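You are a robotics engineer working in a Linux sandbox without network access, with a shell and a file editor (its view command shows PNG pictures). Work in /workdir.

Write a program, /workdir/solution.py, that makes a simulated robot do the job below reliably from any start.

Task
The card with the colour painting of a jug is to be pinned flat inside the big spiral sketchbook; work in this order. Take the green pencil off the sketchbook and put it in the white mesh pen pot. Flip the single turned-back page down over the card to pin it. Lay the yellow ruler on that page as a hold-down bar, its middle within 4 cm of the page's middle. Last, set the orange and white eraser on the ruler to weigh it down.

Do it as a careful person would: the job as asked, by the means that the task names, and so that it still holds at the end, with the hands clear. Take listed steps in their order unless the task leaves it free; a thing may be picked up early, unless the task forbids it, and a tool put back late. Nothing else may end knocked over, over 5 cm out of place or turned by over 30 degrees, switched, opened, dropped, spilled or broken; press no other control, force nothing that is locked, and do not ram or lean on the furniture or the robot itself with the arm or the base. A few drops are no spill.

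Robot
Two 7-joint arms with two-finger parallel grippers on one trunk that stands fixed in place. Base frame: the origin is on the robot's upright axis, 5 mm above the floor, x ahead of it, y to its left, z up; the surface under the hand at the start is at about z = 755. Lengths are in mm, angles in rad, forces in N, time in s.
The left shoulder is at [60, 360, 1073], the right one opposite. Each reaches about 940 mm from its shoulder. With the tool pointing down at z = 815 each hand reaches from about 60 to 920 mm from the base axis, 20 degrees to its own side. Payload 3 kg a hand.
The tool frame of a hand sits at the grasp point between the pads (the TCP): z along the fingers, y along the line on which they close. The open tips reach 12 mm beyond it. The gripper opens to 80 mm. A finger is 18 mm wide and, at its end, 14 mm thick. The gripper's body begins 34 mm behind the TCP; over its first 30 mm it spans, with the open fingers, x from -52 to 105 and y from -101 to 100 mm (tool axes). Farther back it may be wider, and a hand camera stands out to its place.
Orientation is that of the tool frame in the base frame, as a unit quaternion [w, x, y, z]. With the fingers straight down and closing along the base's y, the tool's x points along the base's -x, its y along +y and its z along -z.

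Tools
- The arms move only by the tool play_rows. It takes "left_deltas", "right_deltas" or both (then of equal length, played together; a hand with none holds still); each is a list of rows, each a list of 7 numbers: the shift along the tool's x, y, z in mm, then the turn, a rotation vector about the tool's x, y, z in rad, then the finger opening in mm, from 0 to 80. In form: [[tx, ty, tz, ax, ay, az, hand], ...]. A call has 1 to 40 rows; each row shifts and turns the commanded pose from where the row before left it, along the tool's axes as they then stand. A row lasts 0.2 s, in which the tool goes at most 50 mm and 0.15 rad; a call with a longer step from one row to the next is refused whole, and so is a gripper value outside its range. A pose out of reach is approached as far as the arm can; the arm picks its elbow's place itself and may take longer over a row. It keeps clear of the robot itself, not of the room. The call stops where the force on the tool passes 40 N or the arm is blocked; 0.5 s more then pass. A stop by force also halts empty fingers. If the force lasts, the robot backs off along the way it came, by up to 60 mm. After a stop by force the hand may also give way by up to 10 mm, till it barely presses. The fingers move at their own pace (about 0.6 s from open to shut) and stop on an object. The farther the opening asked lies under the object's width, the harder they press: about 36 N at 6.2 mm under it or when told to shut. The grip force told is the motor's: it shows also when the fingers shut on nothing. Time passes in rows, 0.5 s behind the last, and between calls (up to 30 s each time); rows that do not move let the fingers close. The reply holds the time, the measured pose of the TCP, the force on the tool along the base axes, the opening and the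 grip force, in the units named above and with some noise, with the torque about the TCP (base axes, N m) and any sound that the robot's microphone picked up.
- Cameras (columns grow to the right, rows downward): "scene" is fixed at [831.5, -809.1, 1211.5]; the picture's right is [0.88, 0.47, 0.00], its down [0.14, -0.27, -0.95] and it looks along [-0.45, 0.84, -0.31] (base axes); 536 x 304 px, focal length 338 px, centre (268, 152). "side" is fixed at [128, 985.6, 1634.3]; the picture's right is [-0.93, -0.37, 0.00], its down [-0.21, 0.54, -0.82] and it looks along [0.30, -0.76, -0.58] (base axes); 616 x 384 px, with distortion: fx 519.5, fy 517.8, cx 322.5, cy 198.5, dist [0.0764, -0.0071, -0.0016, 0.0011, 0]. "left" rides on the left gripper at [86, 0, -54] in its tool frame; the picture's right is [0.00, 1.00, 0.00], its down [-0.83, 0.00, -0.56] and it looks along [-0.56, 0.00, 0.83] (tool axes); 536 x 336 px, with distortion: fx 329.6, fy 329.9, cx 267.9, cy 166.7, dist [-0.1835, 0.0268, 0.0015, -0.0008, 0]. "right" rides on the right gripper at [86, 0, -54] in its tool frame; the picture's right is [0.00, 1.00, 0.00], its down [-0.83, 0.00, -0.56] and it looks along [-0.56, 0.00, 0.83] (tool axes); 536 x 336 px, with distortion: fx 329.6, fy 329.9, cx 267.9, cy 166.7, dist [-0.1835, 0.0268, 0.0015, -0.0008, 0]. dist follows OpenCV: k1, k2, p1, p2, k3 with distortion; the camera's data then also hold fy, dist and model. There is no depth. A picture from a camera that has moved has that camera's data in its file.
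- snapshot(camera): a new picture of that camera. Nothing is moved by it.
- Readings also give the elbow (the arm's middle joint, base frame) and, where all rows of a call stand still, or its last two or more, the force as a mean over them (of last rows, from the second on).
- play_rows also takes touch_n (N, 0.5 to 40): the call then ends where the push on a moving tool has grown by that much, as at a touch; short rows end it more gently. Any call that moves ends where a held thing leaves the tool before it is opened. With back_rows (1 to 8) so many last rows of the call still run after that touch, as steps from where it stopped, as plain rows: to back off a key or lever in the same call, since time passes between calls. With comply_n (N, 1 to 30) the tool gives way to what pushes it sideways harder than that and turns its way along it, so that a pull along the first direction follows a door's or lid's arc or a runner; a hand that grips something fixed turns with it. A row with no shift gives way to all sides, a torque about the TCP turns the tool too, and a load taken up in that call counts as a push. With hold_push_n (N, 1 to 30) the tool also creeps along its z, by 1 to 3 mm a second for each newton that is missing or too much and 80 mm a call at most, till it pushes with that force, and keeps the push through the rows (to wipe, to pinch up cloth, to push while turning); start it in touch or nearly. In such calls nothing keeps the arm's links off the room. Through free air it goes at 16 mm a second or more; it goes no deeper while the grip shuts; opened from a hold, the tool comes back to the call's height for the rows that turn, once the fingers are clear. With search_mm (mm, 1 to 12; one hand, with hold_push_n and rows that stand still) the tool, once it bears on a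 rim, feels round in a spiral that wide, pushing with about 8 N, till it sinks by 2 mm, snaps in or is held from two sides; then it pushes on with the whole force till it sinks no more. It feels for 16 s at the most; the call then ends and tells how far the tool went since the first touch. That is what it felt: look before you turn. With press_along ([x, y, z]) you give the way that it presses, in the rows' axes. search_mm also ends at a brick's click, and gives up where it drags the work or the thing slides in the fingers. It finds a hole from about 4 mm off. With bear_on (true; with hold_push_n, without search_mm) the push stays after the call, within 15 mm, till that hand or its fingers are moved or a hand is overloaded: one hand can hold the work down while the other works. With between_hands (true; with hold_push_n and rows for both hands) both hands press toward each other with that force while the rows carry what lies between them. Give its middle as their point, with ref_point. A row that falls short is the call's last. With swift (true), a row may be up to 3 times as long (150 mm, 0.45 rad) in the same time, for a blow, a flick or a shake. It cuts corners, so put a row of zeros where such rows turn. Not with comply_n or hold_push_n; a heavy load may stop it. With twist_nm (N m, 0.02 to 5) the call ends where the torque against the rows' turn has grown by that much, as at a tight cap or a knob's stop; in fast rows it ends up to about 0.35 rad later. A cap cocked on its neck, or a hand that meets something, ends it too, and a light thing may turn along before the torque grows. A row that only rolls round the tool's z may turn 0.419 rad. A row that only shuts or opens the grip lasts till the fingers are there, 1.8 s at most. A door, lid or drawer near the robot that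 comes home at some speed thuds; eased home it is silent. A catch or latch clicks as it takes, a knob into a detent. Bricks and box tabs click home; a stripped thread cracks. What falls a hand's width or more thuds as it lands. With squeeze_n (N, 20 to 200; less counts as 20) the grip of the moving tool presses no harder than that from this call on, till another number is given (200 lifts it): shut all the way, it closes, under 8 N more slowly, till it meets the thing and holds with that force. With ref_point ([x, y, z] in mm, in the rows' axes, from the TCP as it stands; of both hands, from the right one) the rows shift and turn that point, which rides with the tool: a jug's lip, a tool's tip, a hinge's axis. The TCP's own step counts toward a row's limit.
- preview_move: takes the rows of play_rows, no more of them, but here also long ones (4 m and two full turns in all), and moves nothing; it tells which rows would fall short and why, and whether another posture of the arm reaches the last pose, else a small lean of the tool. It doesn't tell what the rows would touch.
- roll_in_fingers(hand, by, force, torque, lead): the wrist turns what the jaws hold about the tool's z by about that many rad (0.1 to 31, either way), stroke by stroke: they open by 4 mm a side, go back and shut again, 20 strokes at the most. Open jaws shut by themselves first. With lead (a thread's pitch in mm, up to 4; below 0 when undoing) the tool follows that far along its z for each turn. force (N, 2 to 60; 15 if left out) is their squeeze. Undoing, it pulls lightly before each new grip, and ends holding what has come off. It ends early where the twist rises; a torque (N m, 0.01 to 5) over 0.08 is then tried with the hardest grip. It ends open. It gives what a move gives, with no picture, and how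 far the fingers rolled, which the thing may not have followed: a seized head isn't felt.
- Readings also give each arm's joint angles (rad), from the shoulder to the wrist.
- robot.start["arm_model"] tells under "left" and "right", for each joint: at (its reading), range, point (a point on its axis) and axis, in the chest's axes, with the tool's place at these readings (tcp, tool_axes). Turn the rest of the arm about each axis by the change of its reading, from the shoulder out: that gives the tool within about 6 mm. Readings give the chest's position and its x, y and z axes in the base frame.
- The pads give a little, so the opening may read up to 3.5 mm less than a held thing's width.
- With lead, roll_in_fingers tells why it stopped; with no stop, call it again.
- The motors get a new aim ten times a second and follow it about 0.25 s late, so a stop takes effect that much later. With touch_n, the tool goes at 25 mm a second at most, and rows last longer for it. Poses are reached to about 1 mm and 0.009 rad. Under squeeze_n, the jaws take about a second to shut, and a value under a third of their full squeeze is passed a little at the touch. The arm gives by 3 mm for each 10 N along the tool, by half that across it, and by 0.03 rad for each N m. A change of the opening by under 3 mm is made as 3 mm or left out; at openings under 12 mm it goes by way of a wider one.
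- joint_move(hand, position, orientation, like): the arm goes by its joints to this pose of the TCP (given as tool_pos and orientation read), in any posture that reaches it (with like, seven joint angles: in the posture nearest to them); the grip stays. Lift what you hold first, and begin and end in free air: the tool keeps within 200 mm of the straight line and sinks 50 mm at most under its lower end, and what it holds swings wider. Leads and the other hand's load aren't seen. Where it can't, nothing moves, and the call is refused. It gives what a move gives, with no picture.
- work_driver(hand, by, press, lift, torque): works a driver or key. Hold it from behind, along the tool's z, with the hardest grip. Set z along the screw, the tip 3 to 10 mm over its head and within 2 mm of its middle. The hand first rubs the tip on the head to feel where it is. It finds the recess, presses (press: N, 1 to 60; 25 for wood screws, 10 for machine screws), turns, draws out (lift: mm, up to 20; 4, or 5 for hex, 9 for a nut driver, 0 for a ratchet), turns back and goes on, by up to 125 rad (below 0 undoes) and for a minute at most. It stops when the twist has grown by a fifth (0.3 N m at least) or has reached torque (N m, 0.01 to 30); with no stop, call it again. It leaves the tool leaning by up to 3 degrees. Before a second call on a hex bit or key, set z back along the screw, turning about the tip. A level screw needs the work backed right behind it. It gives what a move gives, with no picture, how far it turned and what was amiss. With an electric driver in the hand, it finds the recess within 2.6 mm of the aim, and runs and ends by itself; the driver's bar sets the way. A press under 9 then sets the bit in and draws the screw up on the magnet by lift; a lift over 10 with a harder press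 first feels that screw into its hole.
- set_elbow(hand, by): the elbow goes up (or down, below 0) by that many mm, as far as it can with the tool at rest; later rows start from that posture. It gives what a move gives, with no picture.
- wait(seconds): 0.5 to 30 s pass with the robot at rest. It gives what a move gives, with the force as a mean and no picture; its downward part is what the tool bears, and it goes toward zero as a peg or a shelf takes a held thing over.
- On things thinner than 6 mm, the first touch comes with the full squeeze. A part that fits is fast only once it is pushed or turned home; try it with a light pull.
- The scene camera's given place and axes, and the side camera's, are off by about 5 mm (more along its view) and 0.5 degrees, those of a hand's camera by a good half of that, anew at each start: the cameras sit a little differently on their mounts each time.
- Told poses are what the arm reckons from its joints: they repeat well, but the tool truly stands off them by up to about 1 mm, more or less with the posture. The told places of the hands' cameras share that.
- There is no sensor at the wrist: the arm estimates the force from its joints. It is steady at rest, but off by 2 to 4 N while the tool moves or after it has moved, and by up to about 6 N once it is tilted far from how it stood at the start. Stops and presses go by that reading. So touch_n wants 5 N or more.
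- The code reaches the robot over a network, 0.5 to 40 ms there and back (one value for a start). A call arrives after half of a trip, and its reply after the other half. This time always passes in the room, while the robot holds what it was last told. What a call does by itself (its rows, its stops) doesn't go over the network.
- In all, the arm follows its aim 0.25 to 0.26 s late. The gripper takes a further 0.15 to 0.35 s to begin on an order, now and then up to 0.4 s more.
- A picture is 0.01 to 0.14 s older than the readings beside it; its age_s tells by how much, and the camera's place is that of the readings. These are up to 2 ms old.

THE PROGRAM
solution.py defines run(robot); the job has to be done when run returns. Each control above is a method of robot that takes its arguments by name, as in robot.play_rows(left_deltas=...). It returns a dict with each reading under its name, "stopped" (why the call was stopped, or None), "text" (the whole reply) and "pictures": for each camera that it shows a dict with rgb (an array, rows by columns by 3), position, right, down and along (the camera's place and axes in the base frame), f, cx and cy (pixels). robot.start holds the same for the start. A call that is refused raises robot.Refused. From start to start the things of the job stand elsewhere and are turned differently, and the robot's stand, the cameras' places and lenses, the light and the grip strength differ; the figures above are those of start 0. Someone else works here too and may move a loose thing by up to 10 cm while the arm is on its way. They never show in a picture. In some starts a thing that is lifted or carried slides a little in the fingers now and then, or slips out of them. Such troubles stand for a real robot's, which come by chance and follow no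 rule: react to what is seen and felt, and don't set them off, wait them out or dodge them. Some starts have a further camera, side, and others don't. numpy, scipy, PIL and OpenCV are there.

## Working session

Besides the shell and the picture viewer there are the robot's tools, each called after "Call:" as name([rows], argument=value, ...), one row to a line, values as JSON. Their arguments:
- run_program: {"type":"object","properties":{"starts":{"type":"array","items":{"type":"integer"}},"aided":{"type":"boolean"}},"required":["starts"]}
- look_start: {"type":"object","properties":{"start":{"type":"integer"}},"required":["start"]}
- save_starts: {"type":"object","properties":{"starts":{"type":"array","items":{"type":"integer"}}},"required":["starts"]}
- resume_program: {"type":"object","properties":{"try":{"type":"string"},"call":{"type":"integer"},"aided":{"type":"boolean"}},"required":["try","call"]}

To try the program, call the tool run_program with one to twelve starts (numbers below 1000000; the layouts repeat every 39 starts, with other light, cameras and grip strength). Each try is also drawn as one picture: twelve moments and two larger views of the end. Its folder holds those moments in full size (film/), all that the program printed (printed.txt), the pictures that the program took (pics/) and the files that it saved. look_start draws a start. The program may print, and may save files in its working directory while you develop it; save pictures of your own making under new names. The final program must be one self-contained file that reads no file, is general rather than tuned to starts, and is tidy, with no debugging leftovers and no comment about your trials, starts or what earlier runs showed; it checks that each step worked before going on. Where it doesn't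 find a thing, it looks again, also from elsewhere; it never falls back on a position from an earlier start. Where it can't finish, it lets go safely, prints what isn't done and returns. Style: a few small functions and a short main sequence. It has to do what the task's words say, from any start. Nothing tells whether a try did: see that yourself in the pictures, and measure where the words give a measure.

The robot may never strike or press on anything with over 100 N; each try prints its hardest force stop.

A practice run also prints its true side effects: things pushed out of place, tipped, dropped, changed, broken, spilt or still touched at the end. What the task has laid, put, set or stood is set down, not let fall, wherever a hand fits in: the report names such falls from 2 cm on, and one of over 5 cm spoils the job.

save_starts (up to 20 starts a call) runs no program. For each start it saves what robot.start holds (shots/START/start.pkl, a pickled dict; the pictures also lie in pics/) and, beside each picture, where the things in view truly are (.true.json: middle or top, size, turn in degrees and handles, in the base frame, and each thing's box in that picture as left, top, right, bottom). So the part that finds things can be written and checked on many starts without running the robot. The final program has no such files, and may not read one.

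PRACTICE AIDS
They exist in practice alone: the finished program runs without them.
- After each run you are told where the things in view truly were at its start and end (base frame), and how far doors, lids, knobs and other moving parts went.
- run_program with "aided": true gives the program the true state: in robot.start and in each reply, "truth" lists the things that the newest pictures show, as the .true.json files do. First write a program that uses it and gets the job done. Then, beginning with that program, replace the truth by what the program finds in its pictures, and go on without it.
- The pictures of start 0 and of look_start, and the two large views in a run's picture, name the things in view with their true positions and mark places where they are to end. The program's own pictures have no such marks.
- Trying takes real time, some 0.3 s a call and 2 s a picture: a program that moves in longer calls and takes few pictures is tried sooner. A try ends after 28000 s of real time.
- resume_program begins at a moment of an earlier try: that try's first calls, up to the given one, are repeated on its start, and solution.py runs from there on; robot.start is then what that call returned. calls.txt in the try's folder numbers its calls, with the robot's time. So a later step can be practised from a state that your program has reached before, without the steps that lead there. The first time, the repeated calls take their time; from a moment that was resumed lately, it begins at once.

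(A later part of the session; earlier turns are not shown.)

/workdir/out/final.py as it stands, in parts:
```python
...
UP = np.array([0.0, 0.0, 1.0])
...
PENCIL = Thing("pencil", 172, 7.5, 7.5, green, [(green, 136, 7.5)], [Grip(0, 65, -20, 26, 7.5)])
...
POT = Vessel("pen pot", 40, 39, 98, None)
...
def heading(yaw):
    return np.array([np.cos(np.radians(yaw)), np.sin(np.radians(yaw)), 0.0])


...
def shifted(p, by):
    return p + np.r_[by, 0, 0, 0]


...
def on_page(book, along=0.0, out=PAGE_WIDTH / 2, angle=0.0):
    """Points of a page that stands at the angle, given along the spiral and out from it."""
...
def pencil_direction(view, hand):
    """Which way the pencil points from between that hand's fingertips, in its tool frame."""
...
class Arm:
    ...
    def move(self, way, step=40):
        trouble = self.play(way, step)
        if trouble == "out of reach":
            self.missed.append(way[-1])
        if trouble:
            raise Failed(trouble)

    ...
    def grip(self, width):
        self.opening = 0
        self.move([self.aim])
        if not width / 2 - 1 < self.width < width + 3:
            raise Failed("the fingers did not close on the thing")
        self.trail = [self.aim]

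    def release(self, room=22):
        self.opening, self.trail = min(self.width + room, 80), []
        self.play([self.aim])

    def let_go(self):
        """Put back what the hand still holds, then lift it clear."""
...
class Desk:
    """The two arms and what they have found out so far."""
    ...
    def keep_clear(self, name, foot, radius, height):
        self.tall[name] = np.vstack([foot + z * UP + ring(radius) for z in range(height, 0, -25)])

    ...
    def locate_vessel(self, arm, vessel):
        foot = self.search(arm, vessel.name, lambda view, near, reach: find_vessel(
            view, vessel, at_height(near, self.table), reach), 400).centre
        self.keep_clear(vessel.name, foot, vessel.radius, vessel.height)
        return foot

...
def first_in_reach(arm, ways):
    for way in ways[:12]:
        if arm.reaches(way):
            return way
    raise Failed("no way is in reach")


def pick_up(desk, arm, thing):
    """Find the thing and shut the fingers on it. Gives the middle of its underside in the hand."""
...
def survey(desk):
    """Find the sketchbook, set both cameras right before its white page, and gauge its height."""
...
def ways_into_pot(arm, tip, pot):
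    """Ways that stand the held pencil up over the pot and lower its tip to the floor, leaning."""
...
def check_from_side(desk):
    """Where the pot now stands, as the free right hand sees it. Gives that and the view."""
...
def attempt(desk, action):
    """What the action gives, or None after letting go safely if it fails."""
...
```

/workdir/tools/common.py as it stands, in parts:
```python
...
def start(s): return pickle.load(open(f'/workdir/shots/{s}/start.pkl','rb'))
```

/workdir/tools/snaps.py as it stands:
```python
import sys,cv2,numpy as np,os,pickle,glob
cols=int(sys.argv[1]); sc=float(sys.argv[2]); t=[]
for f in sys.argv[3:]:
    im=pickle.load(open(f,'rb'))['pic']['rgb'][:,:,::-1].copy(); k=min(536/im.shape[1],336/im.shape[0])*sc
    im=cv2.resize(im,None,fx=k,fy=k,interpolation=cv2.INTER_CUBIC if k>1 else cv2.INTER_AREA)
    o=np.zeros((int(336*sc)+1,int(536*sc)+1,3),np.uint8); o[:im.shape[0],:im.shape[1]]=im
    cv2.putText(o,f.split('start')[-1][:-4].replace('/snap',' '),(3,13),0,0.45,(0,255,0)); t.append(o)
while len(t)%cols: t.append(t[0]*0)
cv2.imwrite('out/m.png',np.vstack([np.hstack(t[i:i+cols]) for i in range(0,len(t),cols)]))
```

```bash
cd /workdir && grep -n -i -A22 'def .*pencil' tools/aided.py | head -60; cat > tools/show.sh <<'EOF'
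#!/bin/bash
# run from-pattern count
grep -v '^$' /workdir/runs/$1/printed.txt | grep -m1 -A${3:-20} -- "$2" | sed -e 's/ q \[.*el [0-9]*//' -e 's/  */ /g' -e 's/np.float[0-9]*//g' -e 's/\([0-9]\.[0-9][0-9]\)[0-9]*/\1/g' -e 's/array//g' | cut -c1-${4:-190}
EOF
chmod +x tools/show.sh; tools/show.sh 010_start18 'snap31' 42
```

```text
 snap31_right_lay_ruler.pick_up.ruler
 find_bar [ 321.3 -367.9 758.2] -> Bar(centre=([ 320.3, -365.7, 758.2]), yaw=(117.31), length=(310.46), width=(34.45)) 0.0s
130 t187.2 r lay_ruler.pick_up aim [ 343.3 -410.1 985. -62.7 0. 0. ] err [ 1. 0.8 -0.2 -0.2 -0.1 -0.2] F [1.6, 0.1, 1.3] w 55.9 
131 t189.1 r lay_ruler.pick_up aim [ 343.3 -410.1 823.2 -62.7 0. 0. ] err [ 1.1 0.2 -0.8 0. 0.2 -0. ] F [0.9, -0.7, -0.4] w 55.9 
 snap32_right_lay_ruler.pick_up
 sidestep [ 0.5 -0.9 0. ] -> [-0.7 -0.4 0. ] 0.0s
134 t190.9 r lay_ruler.pick_up aim [ 342.5 -410.5 823.2 -62.7 0. 0. ] err [ 2. 0.6 -0.6 0. 0.2 -0. ] F [0.7, -0.5, -0.3] w 55.9 
135 t197.1 r lay_ruler.pick_up.touch_down aim [ 342.5 -410.5 748.2 -62.7 0. 0. ] err [ 1.4 0.9 22. 0. 0.2 -0. ] F [0.6, -0.4, 1.2] w 55.9 touch
136 t197.8 r lay_ruler.pick_up.touch_down aim [ 342.5 -410.5 771.5 -62.7 0. 0. ] err [ 0.4 -0.4 0. -0.1 0.2 -0. ] F [1.1, 0.5, -0.4] w 55.9 
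137 t198.6 r lay_ruler.pick_up.touch_down aim [ 342.5 -410.5 770.5 -62.7 0. 0. ] err [-0.4 -0.7 0. -0.1 0.2 -0. ] F [0.7, 1.1, 0.0] w 55.9 
138 t199.7 r lay_ruler.pick_up aim [ 342.5 -410.5 770.5 -62.7 0. 0. ] err [ 0.2 -0.3 0.2 0. -0.1 -0.1] F [0.1, 1.2, 0.9] w 32.9 
140 t202.3 r lay_ruler.carry aim [ 342.5 -410.5 806.5 -62.7 0. 0. ] err [ 0.6 -0.9 -0.2 -0.1 0.1 0.1] F [1.3, 1.1, -1.1] w 32.9 
141 t207.0 r lay_ruler.carry aim [551.4 72.7 806.5 -4.1 0. 0. ] err [-0.6 -1.2 -0.2 -0.3 0.6 0.4] F [0.6, 1.2, -0.1] w 32.9 
142 t209.9 r lay_ruler.touch_down aim [551.4 72.7 761.5 -4.1 0. 0. ] err [-0.5 -1. 26.6 0.1 -0. 0. ] F [-0.4, -0.4, 1.2] w 32.9 touch
143 t211.1 r lay_ruler.touch_down aim [551.4 72.7 761.5 -4.1 0. 0. ] err [-0.3 -1. 26.6 0.1 0.1 0. ] F [0.0, -0.2, 1.3] w 32.9 touch
144 t211.8 r lay_ruler.touch_down aim [551.4 72.7 789.4 -4.1 0. 0. ] err [ 0.5 -0.3 -0.3 0.1 0.1 0. ] F [-0.1, 0.5, 0.0] w 32.9 
145 t212.5 r lay_ruler.touch_down aim [551.4 72.7 788.4 -4.1 0. 0. ] err [-0.1 0.6 -0.3 0.1 0.1 0. ] F [0.3, 0.9, 0.2] w 32.9 
146 t213.6 r lay_ruler aim [551.4 72.7 788.4 -4.1 0. 0. ] err [ 0.3 -0.3 -0.2 0.1 0.1 0. ] F [0.3, 1.0, -0.2] w 54.8 
147 t215.2 r ruler_on_page.sketchbook aim [551.4 72.7 985. -4.1 0. 0. ] err [ 0.4 -0.7 -0.2 0.1 0.1 0. ] F [0.7, -0.9, -1.8] w 54.8 
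148 t217.1 r ruler_on_page.sketchbook aim [ 435.2 -38.4 1186.3 0. -16. 0. ] err [ 0.8 -0.7 -0.4 -0.1 0.1 -0. ] F [0.7, 1.7, -1.4] w 79.9 
 snap33_right_ruler_on_page.sketchbook
 fit_outline [] -> (([623.2, 240. , 765.2, -26.2, 180.4]), (0.58)) 0.6s
 fit_outline [] -> (([521.5, 33.6, 758.3, -26.2, 0. ]), (0.87)) 0.2s
151 t219.9 r ruler_on_page.sketchbook aim [ 463.4 33.6 1187.2 0. -16. 0. ] err [ 0.8 -0.2 0.4 -0. -0.1 -0.2] F [0.0, 0.5, -0.4] w 79.9 
 snap34_right_ruler_on_page.sketchbook
 fit_outline [] -> (([521.9, 34.9, 757.8, -26.3, 140.9]), (0.58)) 0.7s
 fit_outline [] -> (([522.1, 34.5, 757.9, -26.2, 0. ]), (0.95)) 0.2s
154 t223.0 r ruler_on_page.ruler aim [ 464.8 76.3 1115. 0. -16. 0. ] err [ 0.5 -0.5 -0.5 -0.1 -0.1 -0.1] F [0.3, 0.5, -2.1] w 79.9 
 snap35_right_ruler_on_page.ruler
 find_bar [501.5 76.3 771.5] -> Bar(centre=([499.9, 72.7, 771.5]), yaw=(175.71), length=(310.38), width=(32.82)) 0.1s
157 t226.2 r lay_ruler.cup aim [ 556.2 -209. 1070.7 0. -16. 0. ] err [ 0.2 -1.1 -0.6 0. -0.1 0.1] F [-0.5, 0.9, -0.9] w 79.9 
 snap36_right_lay_ruler.cup
 fit_outline [] -> (([ 585. , -209.1, 758.5]), (0.85)) 0.1s
160 t229.5 r lay_ruler.pick_up.ruler aim [ 463.2 72.7 1115. 0. -16. 0. ] err [ 0.3 -0.7 0.2 -0.1 0. -0.1] F [0.4, -0.7, -1.6] w 79.9 
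 snap37_right_lay_ruler.pick_up.ruler
 find_bar [499.9 72.7 771.5] -> Bar(centre=([499.5, 73.1, 771.5]), yaw=(175.75), length=(310.89), width=(34.78)) 0.1s
164 t232.2 r lay_ruler.pick_up aim [579.3 67.2 985. -4.2 0. 0. ] err [ 0.4 -1.3 -1.6 0.1 -0.3 -0. ] F [0.2, 0.4, -0.2] w 44.0 
165 t233.9 r lay_ruler.pick_up aim [579.3 67.2 823.5 -4.2 0. 0. ] err [-0.1 -0.5 -0.7 0. -0.1 0.1] F [0.7, 0.2, 0.6] w 44.0 
 snap38_right_lay_ruler.pick_up
 sidestep [ 1. -0.1 0. ] -> [ 0.1 1.1 -0. ] 0.0s
168 t235.7 r lay_ruler.pick_up aim [579.4 68.3 823.5 -4.2 0. 0. ] err [-0. -0.6 -0.3 0. -0.1 0.1] F [0.9, 0.4, 0.2] w 44.0 
169 t240.8 r lay_ruler.pick_up.touch_down aim [579.4 68.3 761.5 -4.2 0. 0. ] err [-0.4 0. 22.1 0. -0.1 0.1] F [0.2, -1.9, 0.7] w 44.0 touch
170 t241.5 r lay_ruler.pick_up.touch_down aim [579.4 68.3 784.9 -4.2 0. 0. ] err [ 0.2 -1.1 -0.4 0. -0.1 0.1] F [0.2, -1.8, 0.2] w 44.0 
```

View /workdir/runs/010_start18/film.png

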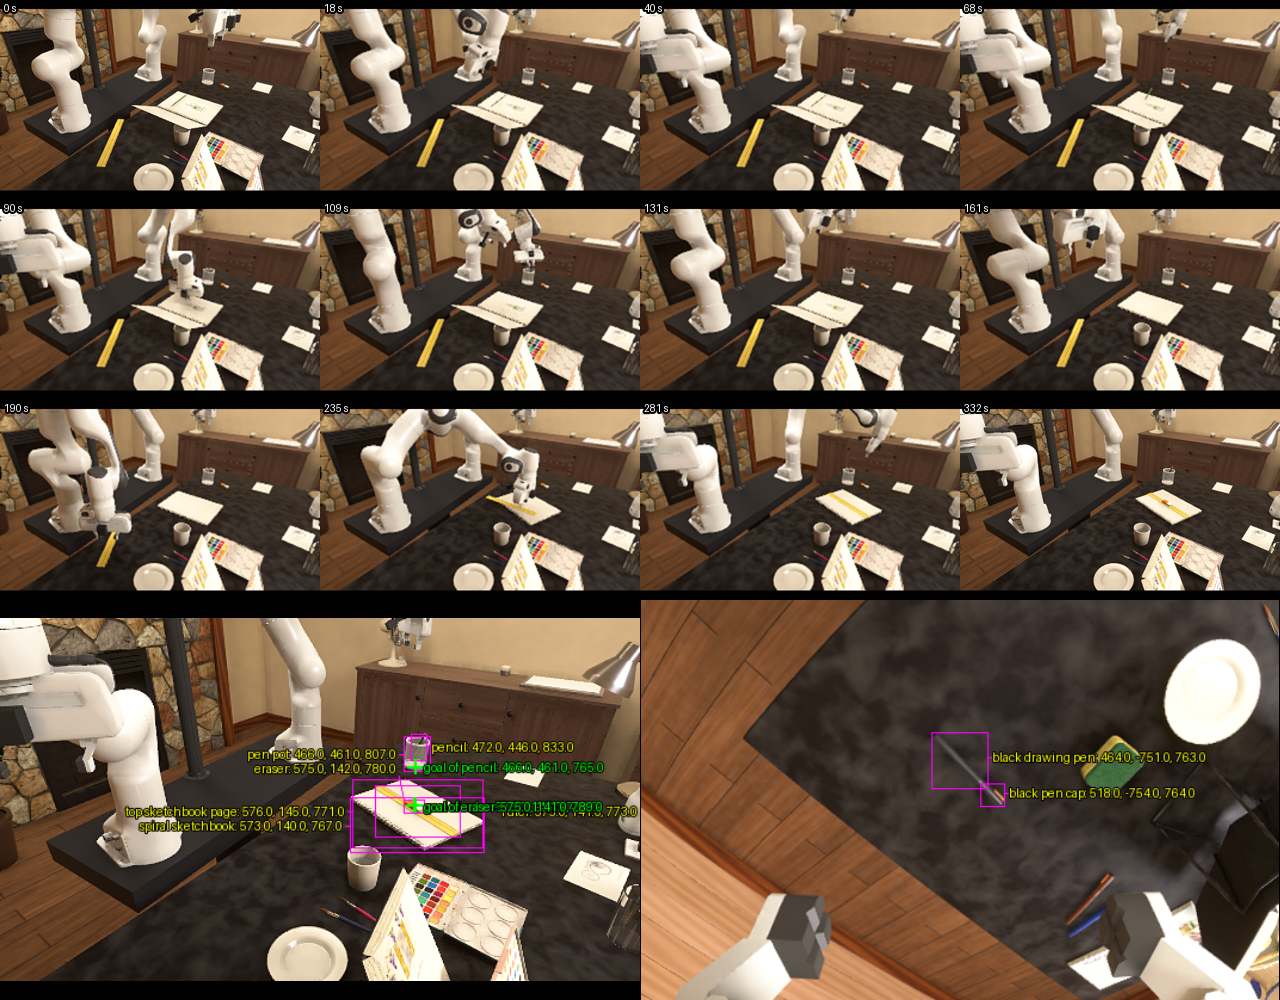

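```bash
cd /workdir && cat > tools/probe1.py <<'EOF'

def run(robot):
    desk = Desk(robot)
    survey(desk)
    arm = desk.left
    desk.locate_vessel(arm, POT)
    desk.keep_clear('x', on_page(desk.book, -80, 0), 30, 100)
    def trial(desk):
        pick_up(desk, arm, PENCIL)
        book = desk.book
        out = (arm.aim[:3] - book.centre) @ heading(book.yaw + 90)
        if abs(arm.aim[3] - 90) < 20 and out < 240:
            goal = shifted(arm.aim, (256 - out) * heading(book.yaw + 90))
            arm.move([shifted(arm.aim, 6 * UP), shifted(goal, 6 * UP), goal], 10)
            arm.release(14)
            arm.move([shifted(arm.aim, -10 * UP)])
            arm.grip(7.5)
            print('DEEP')
        arm.move([shifted(arm.aim, 150 * UP)])
        up = arm.aim
        pot = desk.seen[POT.name].centre
        *way, over, inside = first_in_reach(arm, ways_into_pot(arm, np.array([133, 0, 60]), pot + [0, -120, 0]))
        for i in range(6):
            arm.move([*way, over])
            _, view = check_from_side(desk)
            d = pencil_direction(view, arm.pose)
            print('ANGLE', i, round(np.degrees(np.arctan2(d[2], d[0]))), arm.width)
            arm.move([*way, up])
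        arm.let_go()
        return True
    for _ in range(2):
        if attempt(desk, trial): break
EOF
cat out/final.py tools/probe1.py tools/dev.py > solution.py; grep -n -i 'pencil' tools/aided.py | head -30
```

```text
90:    # pencil
94:        c = C('pencil'); yaw = (T['pencil']['yaw'] + 170) % 180 - 170
95:        L.move(viewing(c, 230, yaw, -20), grip=26); L.snap('pencil')
96:        g = c + 55 * heading(yaw); g[2] = T['pencil']['foot_top_z'][0]
98:        L.move(shifted(G, 35 * UP)); L.snap('pencillow')
99:        if np.linalg.norm(C('pencil') - c) < 3: break
100:    G = touch(L, G); BUSY.add('pencil')
101:    L.move(G, grip=0); inhand(L, 'pencil')
102:    L.move(shifted(G, 150 * UP)); L.snap('pencilheld'); inhand(L, 'pencil')
113:    L.move(mid, top); inhand(L, 'pencil')
119:    L.move(end, step=15); R.snap('inpot'); L.snap('inpot'); inhand(L, 'pencil')
123:    L.move(back, shifted(back, 150 * UP), viewing(pot + 80 * UP, 330, az, -10)); L.snap('potted'); show('pencil'); show('pen pot')
```

Call:
run_program(starts=[1,8,18,14])

```text
start 1: the program ran to its end; ended at 157 s after 89 calls; force stops 1, the hardest at 40 N; side effects: none; picture: runs/011_start1/film.png
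truly, at the start (base frame, mm): pencil middle [406.0, 147.0, 776.0], turned 96.0 degrees; pen pot middle [474.0, 563.0, 809.0], turned 64.0 degrees; top sketchbook page middle [511.0, -72.0, 822.0], turned to 151.7 degrees (shut 0.0, open 178.0); ruler middle [401.0, -274.0, 761.0], turned -35.0 degrees; spiral sketchbook middle [487.0, 140.0, 769.0], turned 96.0 degrees; eraser middle [322.0, 489.0, 766.0], turned 78.0 degrees; rinse cup middle [623.0, -120.0, 798.0], turned 96.0 degrees; used umber paint pan middle [732.0, -63.0, 775.0], turned -84.0 degrees; used olive paint pan middle [734.0, -82.0, 775.0], turned -84.0 degrees; used sap green paint pan middle [730.0, -45.0, 775.0], turned -84.0 degrees; used sepia paint pan middle [736.0, -100.0, 775.0], turned -84.0 degrees; used sienna paint pan middle [727.0, -26.0, 775.0], turned -84.0 degrees; used slate paint pan middle [738.0, -119.0, 775.0], turned -84.0 degrees; used black paint pan middle [740.0, -137.0, 775.0], turned -84.0 degrees; used indigo paint pan middle [752.0, -61.0, 775.0], turned -84.0 degrees; used turquoise paint pan middle [754.0, -79.0, 775.0], turned -84.0 degrees
truly, at the end (base frame, mm): pencil middle [550.0, 342.0, 764.0], turned 132.0 degrees; pen pot middle [474.0, 563.0, 809.0], turned 64.0 degrees; top sketchbook page middle [511.0, -72.0, 822.0], turned to 151.7 degrees (shut 0.0, open 178.0); ruler middle [401.0, -274.0, 761.0], turned -35.0 degrees; spiral sketchbook middle [487.0, 140.0, 769.0], turned 96.0 degrees; eraser middle [322.0, 489.0, 766.0], turned 78.0 degrees; painted jug card middle [516.0, 149.0, 773.0], turned 96.0 degrees
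truly, parts that move: top sketchbook page turns from 0 (shut) to 178 (open) degrees: 151.7 at the start, 151.7 to 151.7 on the way, 151.7 at the end

start 8: the program ran to its end; ended at 226 s after 104 calls; force stops 0; side effects: none; picture: runs/011_start8/film.png
truly, at the start (base frame, mm): pencil middle [464.0, 80.0, 772.0], turned 94.0 degrees; pen pot middle [449.0, 415.0, 804.0], turned -2.0 degrees; top sketchbook page middle [560.0, -144.0, 817.0], turned to 151.7 degrees (shut 0.0, open 178.0); ruler middle [461.0, -217.0, 757.0], turned -10.0 degrees; spiral sketchbook middle [545.0, 70.0, 765.0], turned 94.0 degrees; eraser middle [672.0, 379.0, 761.0], turned 169.0 degrees; rinse cup middle [668.0, -197.0, 793.0], turned 94.0 degrees; painted jug card middle [575.0, 77.0, 768.0], turned 94.0 degrees
truly, at the end (base frame, mm): pencil middle [504.0, 283.0, 759.0], turned -11.0 degrees; pen pot middle [449.0, 415.0, 804.0], turned -2.0 degrees; top sketchbook page middle [560.0, -144.0, 817.0], turned to 151.7 degrees (shut 0.0, open 178.0); ruler middle [461.0, -217.0, 757.0], turned -10.0 degrees; spiral sketchbook middle [545.0, 70.0, 765.0], turned 94.0 degrees; eraser middle [672.0, 379.0, 761.0], turned 169.0 degrees; painted jug card middle [575.0, 77.0, 768.0], turned 94.0 degrees
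truly, parts that move: top sketchbook page turns from 0 (shut) to 178 (open) degrees: 151.7 at the start, 151.7 to 151.7 on the way, 151.7 at the end

start 18: the program ran to its end; ended at 287 s after 109 calls; force stops 0; side effects: none; picture: runs/011_start18/film.png
truly, at the start (base frame, mm): pencil middle [422.0, 94.0, 774.0], turned 86.0 degrees; pen pot middle [466.0, 461.0, 807.0], turned -152.0 degrees; top sketchbook page middle [485.0, -141.0, 820.0], turned to 151.7 degrees (shut 0.0, open 178.0); ruler middle [320.0, -364.0, 759.0], turned -63.0 degrees; spiral sketchbook middle [501.0, 73.0, 767.0], turned 86.0 degrees; eraser middle [590.0, 465.0, 764.0], turned -25.0 degrees; rinse cup middle [586.0, -208.0, 796.0], turned 86.0 degrees; used sienna paint pan middle [706.0, -135.0, 773.0], turned -94.0 degrees; used sap green paint pan middle [705.0, -154.0, 773.0], turned -94.0 degrees; used umber paint pan middle [703.0, -172.0, 773.0], turned -94.0 degrees; used teal paint pan middle [727.0, -137.0, 773.0], turned -94.0 degrees; used sky blue paint pan middle [725.0, -155.0, 773.0], turned -94.0 degrees; used olive paint pan middle [702.0, -191.0, 773.0], turned -94.0 degrees; used indigo paint pan middle [724.0, -174.0, 773.0], turned -94.0 degrees; used sepia paint pan middle [701.0, -209.0, 773.0], turned -94.0 degrees; used turquoise paint pan middle [723.0, -192.0, 773.0], turned -94.0 degrees
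truly, at the end (base frame, mm): pencil middle [466.0, 406.0, 762.0], turned -7.0 degrees; pen pot middle [466.0, 461.0, 807.0], turned -152.0 degrees; top sketchbook page middle [485.0, -141.0, 820.0], turned to 151.7 degrees (shut 0.0, open 178.0); ruler middle [320.0, -364.0, 759.0], turned -63.0 degrees; spiral sketchbook middle [501.0, 73.0, 767.0], turned 86.0 degrees; eraser middle [590.0, 465.0, 764.0], turned -25.0 degrees; painted jug card middle [531.0, 76.0, 771.0], turned 86.0 degrees
truly, parts that move: top sketchbook page turns from 0 (shut) to 178 (open) degrees: 151.7 at the start, 151.7 to 151.7 on the way, 151.7 at the end

start 14: the program ran to its end; ended at 249 s after 85 calls; force stops 0; side effects: none; picture: runs/011_start14/film.png
truly, at the start (base frame, mm): pencil middle [459.0, 132.0, 781.0], turned 91.0 degrees; pen pot middle [529.0, 405.0, 814.0], turned 84.0 degrees; top sketchbook page middle [543.0, -96.0, 827.0], turned to 151.7 degrees (shut 0.0, open 178.0); ruler middle [509.0, -395.0, 766.0], turned 88.0 degrees; spiral sketchbook middle [539.0, 118.0, 774.0], turned 91.0 degrees; eraser middle [539.0, 512.0, 770.0], turned -100.0 degrees; rinse cup middle [649.0, -154.0, 802.0], turned 91.0 degrees
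truly, at the end (base frame, mm): pencil middle [458.0, 195.0, 781.0], turned 91.0 degrees; pen pot middle [529.0, 405.0, 814.0], turned 84.0 degrees; top sketchbook page middle [543.0, -96.0, 827.0], turned to 151.7 degrees (shut 0.0, open 178.0); ruler middle [509.0, -395.0, 766.0], turned 88.0 degrees; spiral sketchbook middle [539.0, 118.0, 774.0], turned 91.0 degrees; eraser middle [539.0, 512.0, 770.0], turned -100.0 degrees; painted jug card middle [569.0, 124.0, 777.0], turned 91.0 degrees
truly, parts that move: top sketchbook page turns from 0 (shut) to 178 (open) degrees: 151.7 at the start, 151.7 to 151.7 on the way, 151.7 at the end
```

```bash
cd /workdir && for s in 1 8 18 14; do echo == $s; grep -E '^(ANGLE|DEEP|trial)|left the tool|heard' runs/011_start$s/printed.txt | sed -e 's/ q \[.*el [0-9]*//' -e 's/  */ /g' | cut -c1-150; done
```

```text
== 1
DEEP
ANGLE 0 19 6.6
 ! heard thud 88.0
54 t88.0 l aim [390.9 273.4 927.2 96.6 -20. 0. ] err [ 24.3 28.7 41.7 -31.5 15.3 -0.1] F [-0.8, 0.5, -1.0] w 0.0 ! stopped in row 26 (left hand): the 
trial: stopped in row 26 (left hand): the held thing left the tool; the commanded pose is now the measured one
ANGLE 0 19 6.3
ANGLE 1 19 5.9
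 ! heard thud 155.6
88 t155.6 l aim [ 502.9 408.4 1023.8 -48.9 50. 0. ] err [ 1. -0.5 -0.4 -0.3 -0.2 0.1] F [-1.1, 0.6, -0.3] w 0.0 ! stopped in row 22 (left hand): the h
trial: stopped in row 22 (left hand): the held thing left the tool; the commanded pose is now the measured one
== 8
DEEP
ANGLE 0 19 6.5
ANGLE 1 19 6.1
ANGLE 2 19 6.1
ANGLE 3 19 5.8
ANGLE 4 19 5.8
ANGLE 5 33 5.8
 ! heard thud 174.5
74 t174.5 l aim [455.9 207.9 923.2 94. -20. 0. ] err [ 0.5 16.2 74.4 -65.6 26.5 -0.1] F [0.1, 0.2, 0.7] w 0.0 ! stopped in row 23 (left hand): the hel
trial: stopped in row 23 (left hand): the held thing left the tool; the commanded pose is now the measured one
ANGLE 0 21 5.8
102 t223.9 l aim [592.5 282. 920.8 22.8 -20. 0. ] err [-37.7 -9.3 57.7 -29.7 19.9 -0.4] F [-0.5, -0.8, -1.4] w 0.0 ! stopped in row 19 (left hand): th
trial: stopped in row 19 (left hand): the held thing left the tool; the commanded pose is now the measured one
== 18
DEEP
ANGLE 0 19 6.5
 ! heard thud 96.5
54 t96.5 l aim [ 482.1 298.8 1027. -68.4 50. 0. ] err [-0.9 -1.3 -1.7 4.2 -1.7 -0.2] F [0.2, -0.5, -1.2] w 0.0 ! stopped in row 34 (left hand): the he
trial: stopped in row 34 (left hand): the held thing left the tool; the commanded pose is now the measured one
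ANGLE 0 19 5.9
ANGLE 1 21 5.4
ANGLE 2 19 5.4
ANGLE 3 19 5.4
ANGLE 4 19 5.4
ANGLE 5 23 5.4
 ! heard thud let_go 286.0
108 t286.0 l let_go aim [362. 461.8 773. 125.1 -20. 0. ] err [ 61.3 -83.9 253.2 -98.9 35.8 0.1] F [0.2, -1.0, -0.7] w 0.0 ! stopped in row 10 (left ha
== 14
DEEP
ANGLE 0 19 6.6
ANGLE 1 19 6.6
ANGLE 2 19 6.5
ANGLE 3 19 6.5
ANGLE 4 19 6.5
ANGLE 5 17 6.4
```

```bash
cd /workdir && rm -f out/m.png; R=runs/010_start3; python3 tools/snaps.py 4 0.7 $R/snap{36,41,42,43,48,49,54,55,56,57,61,62}_*; tools/show.sh 010_start3 snap41 75 170 | grep -v 'eraser_on_ruler\.\|set_eraser.ruler\|set_eraser.pot\|fit_outline' | head -56; grep -h 'passed\|40 N' runs/011_start1/printed.txt | sed -e 's/  */ /g'| cut -c1-300
```

```text
 snap41_left_set_eraser.pick_up.eraser
 find_bar [563. 273.9 760.9] -> Bar(centre=([563.2, 273.8, 760.9]), yaw=(161.93), length=(70.87), width=(17.69)) 0.0s
179 t264.5 l set_eraser.pick_up aim [563.2 273.8 985. -18.1 0. 0. ] err [ 0.1 -0.6 0.3 0. -0.1 -0.2] F [0.1, 0.5, -0.5] w 43.9 
180 t266.2 l set_eraser.pick_up aim [563.2 273.8 812.9 -18.1 0. 0. ] err [-0.2 0.4 0.1 0.1 -0.2 -0.3] F [-1.3, 0.9, -1.8] w 43.9 
 snap42_left_set_eraser.pick_up
 sidestep [ 1. -0.3 0. ] -> [-0. -0.1 0. ] 0.0s
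183 t268.1 l set_eraser.pick_up aim [563.1 273.7 812.9 -18.1 0. 0. ] err [ 0.1 0. 0. 0.1 -0.1 -0.2] F [-0.7, 0.4, -2.1] w 43.9 
184 t271.8 l set_eraser.pick_up.touch_down aim [563.1 273.7 750.9 -18.1 0. 0. ] err [ 0.6 0.1 35.8 0.1 -0.1 -0.2] F [0.8, 1.4, 1.4] w 43.9 touch
185 t272.9 l set_eraser.pick_up.touch_down aim [563.1 273.7 750.9 -18.1 0. 0. ] err [ 0.6 0.1 35.9 0.1 -0.1 -0.2] F [0.3, 1.8, 1.2] w 43.9 touch
186 t273.6 l set_eraser.pick_up.touch_down aim [563.1 273.7 788.1 -18.1 0. 0. ] err [ 0.2 -0.1 -0.3 0.1 -0.1 0.2] F [0.2, 1.8, -0.4] w 43.9 
187 t274.3 l set_eraser.pick_up.touch_down aim [563.1 273.7 787.1 -18.1 0. 0. ] err [ 0.4 -0.1 0.1 0.1 -0. 0.2] F [-0.1, 2.4, 0.5] w 43.9 
188 t275.7 l set_eraser.pick_up aim [563.1 273.7 787.1 -18.1 0. 0. ] err [-0. 0.1 0.1 0. -0. 0.1] F [-0.4, 1.8, 1.9] w 10.8 
190 t277.6 l set_eraser.carry aim [563.1 273.7 814.9 -18.1 0. 0. ] err [-0.5 -0.4 0. 0. -0. 0.1] F [-2.0, 1.7, -1.7] w 10.8 
191 t279.4 l set_eraser.carry aim [575.7 130.3 814.9 2.7 0. 0. ] err [-0.9 -0.8 -1.2 -0.4 0. 0.3] F [-1.3, 1.1, 0.2] w 10.8 
 snap43_left_set_eraser
set_eraser: the ruler is no longer where it was seen
194 t282.8 l let_go aim [563.1 273.7 787.1 -18.1 0. 0. ] err [-0.5 0.1 0.2 -0.1 -0. 0.2] F [-1.9, 0.4, 3.1] w 10.8 
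195 t283.9 l let_go aim [563.1 273.7 787.1 -18.1 0. 0. ] err [-0.5 -0.2 0.4 -0.1 -0. 0.1] F [-0.4, 0.8, 2.1] w 32.4 
196 t285.5 l let_go aim [563.1 273.7 985. -18.1 0. 0. ] err [-1.4 -1.1 -0.7 -0.1 -0.1 0.2] F [-1.0, 0.7, -1.8] w 32.6 
 find_bar [563.2 273.8 766.9] -> Bar(centre=([560.7, 274.7, 766.9]), yaw=(162.64), length=(64.94), width=(13.28)) 0.1s
 find_bar [575.7 130.3 779.9] -> Bar(centre=([575.5, 137.8, 779.9]), yaw=(1.68), length=(306.52), width=(33.23)) 0.1s
 find_bar [575.5 137.8 779.9] -> Bar(centre=([575.5, 138.2, 779.9]), yaw=(1.67), length=(306.38), width=(33.17)) 0.1s
209 t297.3 l set_eraser.pick_up.eraser aim [ 551.1 274.7 1001.8 0. -16. 0. ] err [-1.1 -1.1 0.5 0.1 0.4 0.5] F [-1.3, -0.5, -0.5] w 79.9 
 snap48_left_set_eraser.pick_up.eraser
 find_bar [560.7 274.7 766.9] -> Bar(centre=([571.2, 271.3, 766.9]), yaw=(162.25), length=(44.37), width=(17.49)) 0.1s
213 t301.6 l set_eraser.pick_up aim [571.2 271.3 985. 72.3 0. 0. ] err [-0.8 -1.7 -0.5 0.2 0.2 0. ] F [0.5, 0.2, -0.1] w 79.9 
214 t303.4 l set_eraser.pick_up aim [571.2 271.3 818.9 72.3 0. 0. ] err [ 0.2 -0.9 -0.3 0. 0.1 -0.1] F [-0.6, -0.6, -0.6] w 79.9 
 snap49_left_set_eraser.pick_up
 sidestep [-1. 0.3 0. ] -> [ 0.8 2.6 -0. ] 0.0s
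217 t305.2 l set_eraser.pick_up aim [572. 273.9 818.9 72.3 0. 0. ] err [-0.5 -0.6 0. -0.1 0.1 -0.1] F [-1.0, -0.6, -1.1] w 79.9 
218 t308.8 l set_eraser.pick_up.touch_down aim [572. 273.9 756.9 72.3 0. 0. ] err [ 0.5 -0.6 37.8 0. 0.1 0.1] F [-1.3, 0.2, 1.2] w 79.9 touch
219 t309.9 l set_eraser.pick_up.touch_down aim [572. 273.9 756.9 72.3 0. 0. ] err [ 0.5 -0.6 37.7 0. 0.1 0.1] F [-1.3, 0.4, 1.6] w 79.9 touch
220 t310.6 l set_eraser.pick_up.touch_down aim [572. 273.9 795.9 72.3 0. 0. ] err [-0.7 -0.5 -0.3 0. 0.1 -0.1] F [-0.8, -0.5, 0.2] w 79.9 
221 t311.3 l set_eraser.pick_up.touch_down aim [572. 273.9 794.9 72.3 0. 0. ] err [-0.7 -0.4 -0.4 0. 0.1 -0.1] F [-1.1, -0.6, 0.9] w 79.9 
222 t312.7 l set_eraser.pick_up aim [572. 273.9 794.9 72.3 0. 0. ] err [-0.6 -0.4 -0.3 0. 0.1 -0.1] F [-0.9, -0.7, 0.3] w 0.0 
set_eraser: the fingers did not close on the thing
223 t313.8 l let_go aim [572. 273.9 794.9 72.3 0. 0. ] err [-0.6 -0.4 -0.3 0. 0.1 -0.1] F [-0.8, -0.6, 0.4] w 22.1 
224 t315.3 l let_go aim [572. 273.9 985. 72.3 0. 0. ] err [-1.4 0. -0.6 -0.1 0.1 -0.1] F [-0.3, 0.8, 0.6] w 22.1 
 find_bar [571.2 271.3 766.9] -> Bar(centre=([553.3, 277.9, 766.9]), yaw=(163.10), length=(68.71), width=(17.78)) 0.0s
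 find_bar [575.5 138.2 779.9] -> Bar(centre=([575.3, 137.8, 779.9]), yaw=(1.61), length=(306.52), width=(33.46)) 0.1s
 find_bar [575.3 137.8 779.9] -> Bar(centre=([575. , 138.2, 779.9]), yaw=(1.68), length=(305.76), width=(32.92)) 0.1s
236 t328.4 l set_eraser.pick_up.eraser aim [ 543.7 277.9 1001.8 0. -16. 0. ] err [-1.5 -0.3 -0.8 -0.2 0.1 0.2] F [0.0, -0.7, -1.7] w 79.9 
 snap54_left_set_eraser.pick_up.eraser
 find_bar [553.3 277.9 766.9] -> Bar(centre=([553.4, 278.1, 766.9]), yaw=(162.56), length=(65.38), width=(13.40)) 0.1s
240 t333.7 l set_eraser.pick_up aim [ 553.4 278.1 985. -107.4 0. 0. ] err [-1.7 0.4 -0.4 -0.2 0.1 0.3] F [-1.2, 0.9, -0.9] w 79.9 
241 t335.5 l set_eraser.pick_up aim [ 553.4 278.1 818.9 -107.4 0. 0. ] err [-0.4 -0. -0.6 -0.1 -0.4 0.3] F [-1.0, 1.7, 0.4] w 79.9 
 snap55_left_set_eraser.pick_up
 sidestep [ 1. -0.3 0. ] -> [-0.4 -1.1 0. ] 0.0s
244 t337.3 l set_eraser.pick_up aim [ 553. 277. 818.9 -107.4 0. 0. ] err [-0.7 0.7 -0.8 -0.1 -0.4 0.2] F [0.2, 2.2, 0.2] w 79.9 
245 t343.0 l set_eraser.pick_up.touch_down aim [ 553. 277. 756.9 -107.4 0. 0. ] err [-0. 0.8 15.8 -0.1 -0.3 0.2] F [-1.5, 1.2, 1.6] w 79.9 touch
246 t343.8 l set_eraser.pick_up.touch_down aim [ 553. 277. 774. -107.4 0. 0. ] err [-0.6 0.2 -0.1 0.2 0.2 0. ] F [-1.7, 2.6, 1.0] w 79.9 
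247 t344.5 l set_eraser.pick_up.touch_down aim [ 553. 277. 773. -107.4 0. 0. ] err [-0.4 0.3 0.5 0. 0.1 0.2] F [-1.3, 1.7, 3.2] w 79.9 
248 t346.1 l set_eraser.pick_up aim [ 553. 277. 773. -107.4 0. 0. ] err [-0.8 -0.8 0.3 -0.2 0.1 -0.1] F [-1.5, 0.1, 0.8] w 61.9 
250 t348.4 l set_eraser.carry aim [ 553. 277. 809. -107.4 0. 0. ] err [-1.1 -0.2 0.1 -0.2 0.1 -0.2] F [-1.7, 3.8, -2.2] w 61.9 
251 t350.1 l set_eraser.carry aim [575. 138.2 809. -88.3 0. 0. ] err [-0.8 -0.6 0.5 -0.4 0.1 0.1] F [-2.4, 1.8, -0.9] w 61.9 
 snap56_left_set_eraser
73 t119.3 l pick_up.touch_down aim [ 396.4 294.9 752.2 -127.6 -20. 0. ] err [-1.1 -0.6 22. -0. 0.2 -0. ] F [1.0, 0.3, 2.0] w 26.1 q [-0.1 0.3 0.2 2.7 -1.6 0.3 -0.5] el 1359 ! stopped in row 23 (left hand): the force on the tool passed its limit at 40 N (the readings are from after the stop); the com
```

View /workdir/out/m.png

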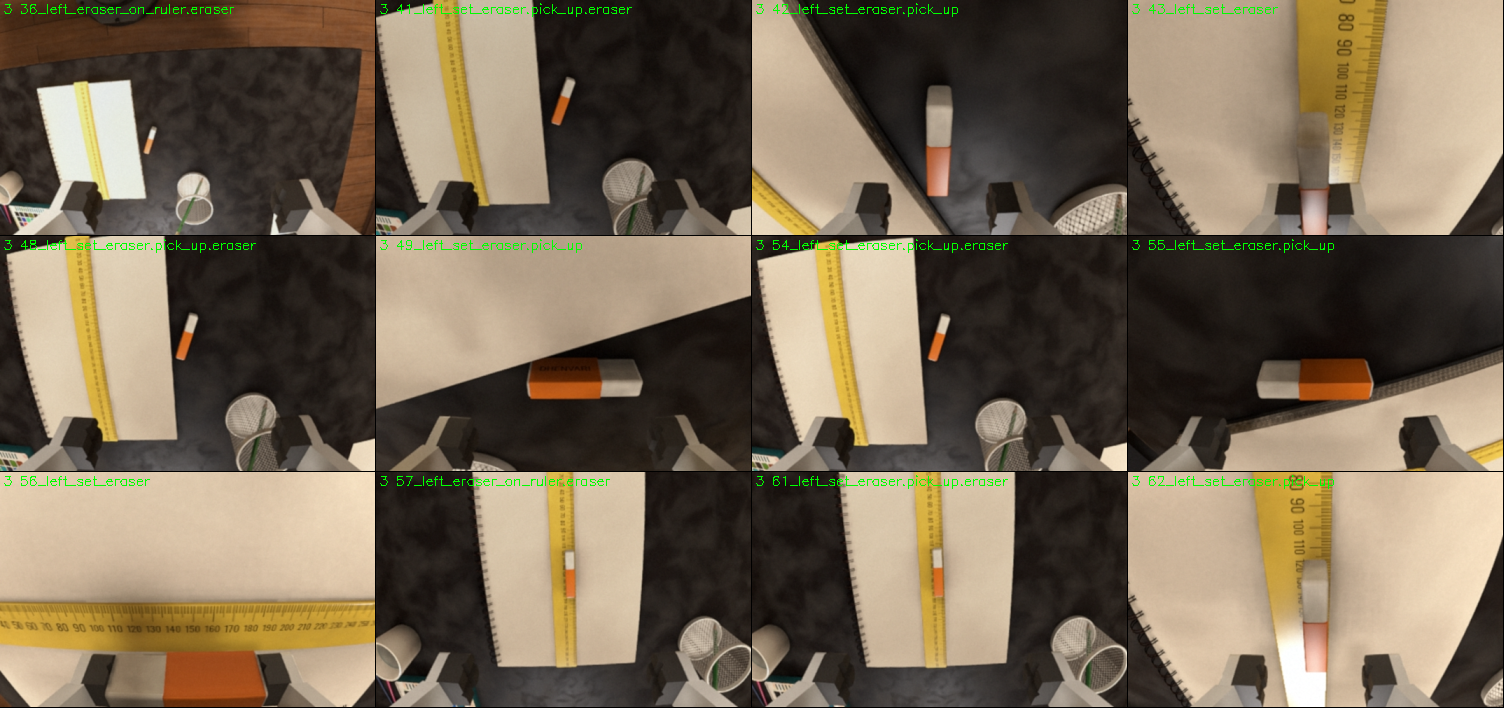

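```bash
cd /workdir && rm -f out/m.png; python3 tools/snaps.py 4 0.7 runs/010_start2/snap{35,36,21,25}_* runs/010_start8/snap{34,35}_* runs/010_start14/snap{21,22}_*;  tools/show.sh 010_start2 snap35 5; tools/show.sh 010_start8 snap34 5; tools/show.sh 010_start14 snap21 14;  grep -v '^$' runs/010_start1/printed.txt | grep -A5 snap54 | sed -e 's/  */ /g' | cut -c1-250
```

```text
 snap35_left_set_eraser.pick_up.eraser
 find_bar [521.2 303.4 751.9] -> Bar(centre=([520. , 304.9, 751.9]), yaw=(152.78), length=(62.96), width=(23.31)) 0.0s
150 t232.7 l set_eraser.pick_up aim [520. 304.9 985. -27.2 0. 0. ] err [-1.5 -0.2 0. -0.4 0.1 0.1] F [-1.6, -0.3, -0.5] w 43.6 
151 t234.4 l set_eraser.pick_up aim [520. 304.9 803.9 -27.2 0. 0. ] err [-1.5 -0.4 0.1 -0.3 -0. 0.1] F [0.5, 0.4, 0.4] w 43.6 
 snap36_left_set_eraser.pick_up
set_eraser: the eraser is no longer where it was seen
 snap34_left_set_eraser.pick_up.eraser
 find_bar [673.9 378.3 755.9] -> Bar(centre=([672.1, 379.2, 755.9]), yaw=(168.69), length=(63.14), width=(23.06)) 0.0s
157 t227.6 l set_eraser.pick_up aim [672.1 379.2 985. -11.3 0. 0. ] err [-0.4 0.8 -0.8 0.1 -0.5 -0.4] F [0.2, 0.4, 1.6] w 43.6 
158 t229.3 l set_eraser.pick_up aim [672.1 379.2 807.9 -11.3 0. 0. ] err [-0.9 0.2 -1. 0.1 -0.3 -0.1] F [0.4, 0.0, -0.6] w 43.6 
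 snap35_left_set_eraser.pick_up
set_eraser: the eraser is no longer where it was seen
 snap21_right_lay_ruler.pick_up.ruler
 find_bar [ 507.4 -395.1 764.8] -> Bar(centre=([ 507.9, -395.2, 764.8]), yaw=(87.86), length=(310.42), width=(34.60)) 0.0s
92 t140.8 r lay_ruler.pick_up aim [ 507.9 -395.2 985. 87.9 0. 0. ] err [ 0.9 0.6 0.1 -0.1 0.2 0. ] F [0.6, 0.5, -0.1] w 56.0 
93 t142.3 r lay_ruler.pick_up aim [ 507.9 -395.2 854.8 87.9 0. 0. ] err [ 0.6 1.1 0.5 -0.1 0.2 -0.1] F [-0.5, 0.8, 0.5] w 56.0 
 snap22_right_lay_ruler.pick_up
 sidestep [0. 1. 0.] -> [ 2.4 -0.1 -0. ] 0.0s
96 t144.2 r lay_ruler.pick_up aim [ 510.3 -395.3 854.8 87.9 0. 0. ] err [ 0.3 1.2 0.2 -0.1 0.3 -0.2] F [-1.0, 1.4, 0.3] w 56.0 
97 t152.6 r lay_ruler.pick_up.touch_down aim [ 510.3 -395.3 754.8 87.9 0. 0. ] err [ 0.9 1.4 25.3 -0.1 0.3 -0.2] F [-0.7, 1.5, 0.9] w 56.0 touch
98 t153.8 r lay_ruler.pick_up.touch_down aim [ 510.3 -395.3 754.8 87.9 0. 0. ] err [ 0.9 1.4 25.3 -0.1 0.3 0. ] F [0.0, 0.6, 1.3] w 56.0 touch
99 t154.5 r lay_ruler.pick_up.touch_down aim [ 510.3 -395.3 781.4 87.9 0. 0. ] err [-0.4 0.2 -0.7 0. 0. -0.2] F [0.2, 0.6, -0.5] w 56.0 
100 t155.2 r lay_ruler.pick_up.touch_down aim [ 510.3 -395.3 780.4 87.9 0. 0. ] err [-0.4 0.3 0. 0. 0. -0.2] F [-0.4, 0.0, 0.3] w 56.0 
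101 t156.6 r lay_ruler.pick_up aim [ 510.3 -395.3 780.4 87.9 0. 0. ] err [-0.4 0.3 0.1 0. 0. -0.2] F [-0.2, 0.0, -0.7] w 0.0 
lay_ruler: the fingers did not close on the thing
102 t157.7 r let_go aim [ 510.3 -395.3 780.4 87.9 0. 0. ] err [-0.4 0.3 0.1 0. 0. -0.2] F [-0.2, 0.0, -0.6] w 22.0 
103 t160.2 r let_go aim [ 510.3 -395.3 985. 87.9 0. 0. ] err [ 0.3 0.5 -1.5 0. -0. 0. ] F [-0.2, 1.6, 0.7] w 22.0 
 snap54_left_set_eraser.pick_up
 sidestep [-0.2 -1. 0. ] -> [ 0.4 -0.1 -0. ] 0.0s
235 t331.8 l set_eraser.pick_up aim [ 321. 487.9 812.6 -101.3 0. 0. ] err [ 0.1 0.6 -1.1 -0.1 -0.1 0.2] F [-0.1, 0.8, -1.1] w 43.9 q [ 0.9 -0.1 -1.4 3. -0.4 0.1 -1.9] el 1389 
236 t338.7 l set_eraser.pick_up.touch_down aim [ 321. 487.9 750.6 -101.3 0. 0. ] err [ 0.3 0.6 59.1 -0.1 -0.1 0.2] F [1.0, 0.5, 0.1] w 43.9 q [ 1. -0. -1.6 3. -0.4 0.1 -2. ] el 1389 
set_eraser: nothing was felt under the hand
237 t341.4 l let_go aim [ 321. 487.9 985. -101.3 0. 0. ] err [-1.5 0.4 59.2 -0.1 -0.3 0.4] F [-0.3, -0.4, 0.1] w 43.9 q [ 0.2 -1. -0.6 2.8 -0.6 1.3 -1.7] el 1293 
```

View /workdir/out/m.png

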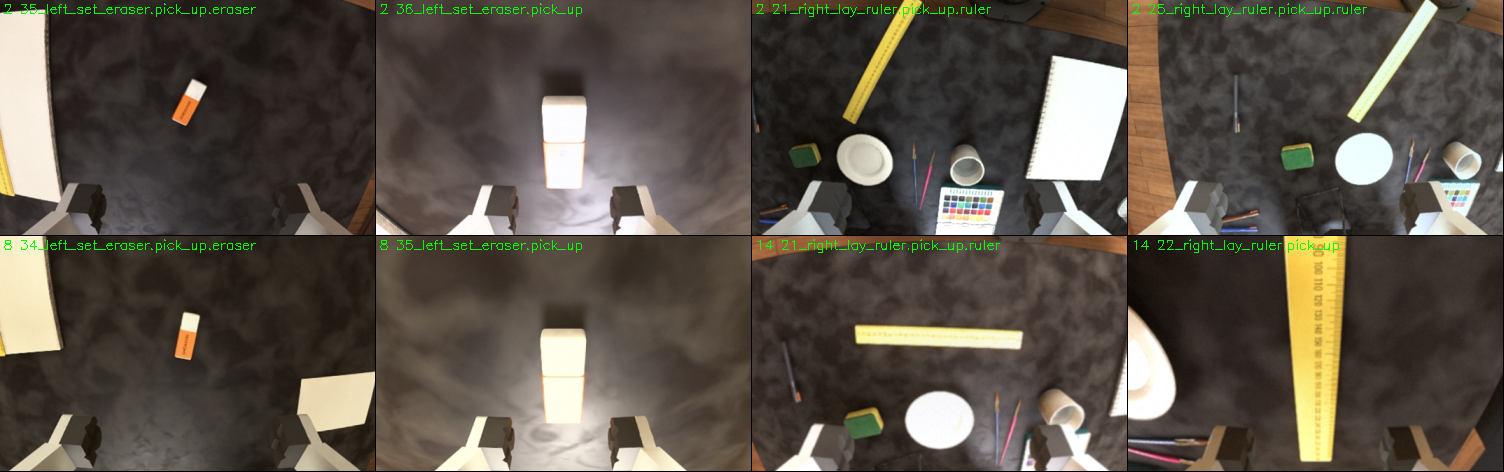

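```bash
cd /workdir && tools/show.sh 010_start14 snap27 10 | grep -E 'find_bar|touch_down'; tools/show.sh 009_start20 'lay_ruler.pick_up.ruler' 70 | grep -E 'find_bar|touch$'; sed -n 233,238p runs/010_start1/calls.txt | cut -c1-150; cat > solution.py <<'EOF'
def run(robot):
    print(robot.start['left_tool_pos'], robot.start['left_joint angles'])
    r = robot.play_rows(left_deltas=[[0,0,2,0,0,0,44]]*12, touch_n=6); print(r['text'][:900])
    r = robot.play_rows(left_deltas=[[0,0,10,0,0,0,44]]*1); print(r['text'][:500])
    r = robot.play_rows(left_deltas=[[0,0,4,0,0,0,44]]*3, touch_n=6); print(r['text'][:500])
    print([(j['range']) for j in robot.start['arm_model']['left']['joints']] if 'arm_model' in robot.start else '')
EOF
```

```text
 find_bar [ 452.2 -373. 764.8] -> Bar(centre=([ 452.1, -373.1, 764.8]), yaw=(87.41), length=(310.66), width=(35.22)) 0.0s
125 t196.1 r lay_ruler.pick_up.touch_down aim [ 454.5 -373.2 754.8 87.4 0. 0. ] err [ 0.2 0.6 22.5 0.2 -0. 0. ] F [0.4, 1.7, 1.4] w 56.0 touch
126 t196.9 r lay_ruler.pick_up.touch_down aim [ 454.5 -373.2 778.6 87.4 0. 0. ] err [-0.7 0.5 -0.3 0.2 -0. 0. ] F [0.9, 1.2, 1.0] w 56.0 
127 t197.6 r lay_ruler.pick_up.touch_down aim [ 454.5 -373.2 777.6 87.4 0. 0. ] err [-0.9 0.1 -0.2 0.2 -0. 0. ] F [0.0, 0.6, 1.1] w 56.0 
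 find_bar [ 470. -360. 765.8] -> Bar(centre=([ 443.7, -349.5, 765.8]), yaw=(86.22), length=(311.89), width=(34.87)) 0.1s
 find_bar [ 443.7 -349.5 765.8] -> Bar(centre=([ 443.8, -349.3, 765.8]), yaw=(86.18), length=(311.72), width=(34.89)) 0.0s
95 t149.4 r lay_ruler.pick_up.touch_down aim [ 446. -349.5 765.8 86.2 0. 0. ] err [ 1. 0.6 15.8 0. 0.2 0. ] F [1.7, -0.2, 2.1] w 55.6 touch
96 t150.5 r lay_ruler.pick_up.touch_down aim [ 446. -349.5 765.8 86.2 0. 0. ] err [ 0.5 0.6 15.8 0. 0.2 0. ] F [1.6, -0.3, 3.3] w 55.6 touch
 find_bar [ 443.8 -349.3 765.8] -> Bar(centre=([ 389.4, -379.7, 765.8]), yaw=(86.37), length=(311.54), width=(34.75)) 0.0s
 find_bar [ 389.4 -379.7 765.8] -> Bar(centre=([ 389.2, -379.9, 765.8]), yaw=(86.42), length=(311.50), width=(35.05)) 0.0s
 find_bar [ 389.2 -379.9 765.8] -> Bar(centre=([ 389.2, -379.9, 765.8]), yaw=(86.40), length=(311.50), width=(34.95)) 0.0s
123 t190.7 r lay_ruler.pick_up.touch_down aim [ 392.1 -380.1 765.8 86.4 0. 0. ] err [-0.2 0.6 12.8 0. -0. 0. ] F [1.4, -0.8, 2.4] w 55.9 touch
130 t203.6 r lay_ruler.touch_down aim [509. 101.4 778.8 0.8 0. 0. ] err [ 0.2 0.7 13.7 0.1 -0. 0. ] F [3.0, -0.7, 0.8] w 32.7 touch
 find_bar [509. 101.4 778.8] -> Bar(centre=([506. , 98.6, 778.8]), yaw=(180.0), length=(309.28), width=(32.82)) 0.1s
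 find_bar [506. 98.6 778.8] -> Bar(centre=([510.1, 98.5, 778.8]), yaw=(0.38), length=(310.53), width=(33.20)) 0.0s
 find_bar [470. 360. 765.8] -> Bar(centre=([541.3, 536.1, 765.8]), yaw=(33.69), length=(64.06), width=(22.90)) 0.0s
 find_bar [541.3 536.1 765.8] -> Bar(centre=([540.7, 536.3, 765.8]), yaw=(33.69), length=(63.19), width=(23.68)) 0.0s
233 331.0 s wait
234 331.1 s snapshot
235 331.8 s play_rows
236 338.7 s play_rows
237 341.4 s play_rows
238 345.3 s play_rows
```

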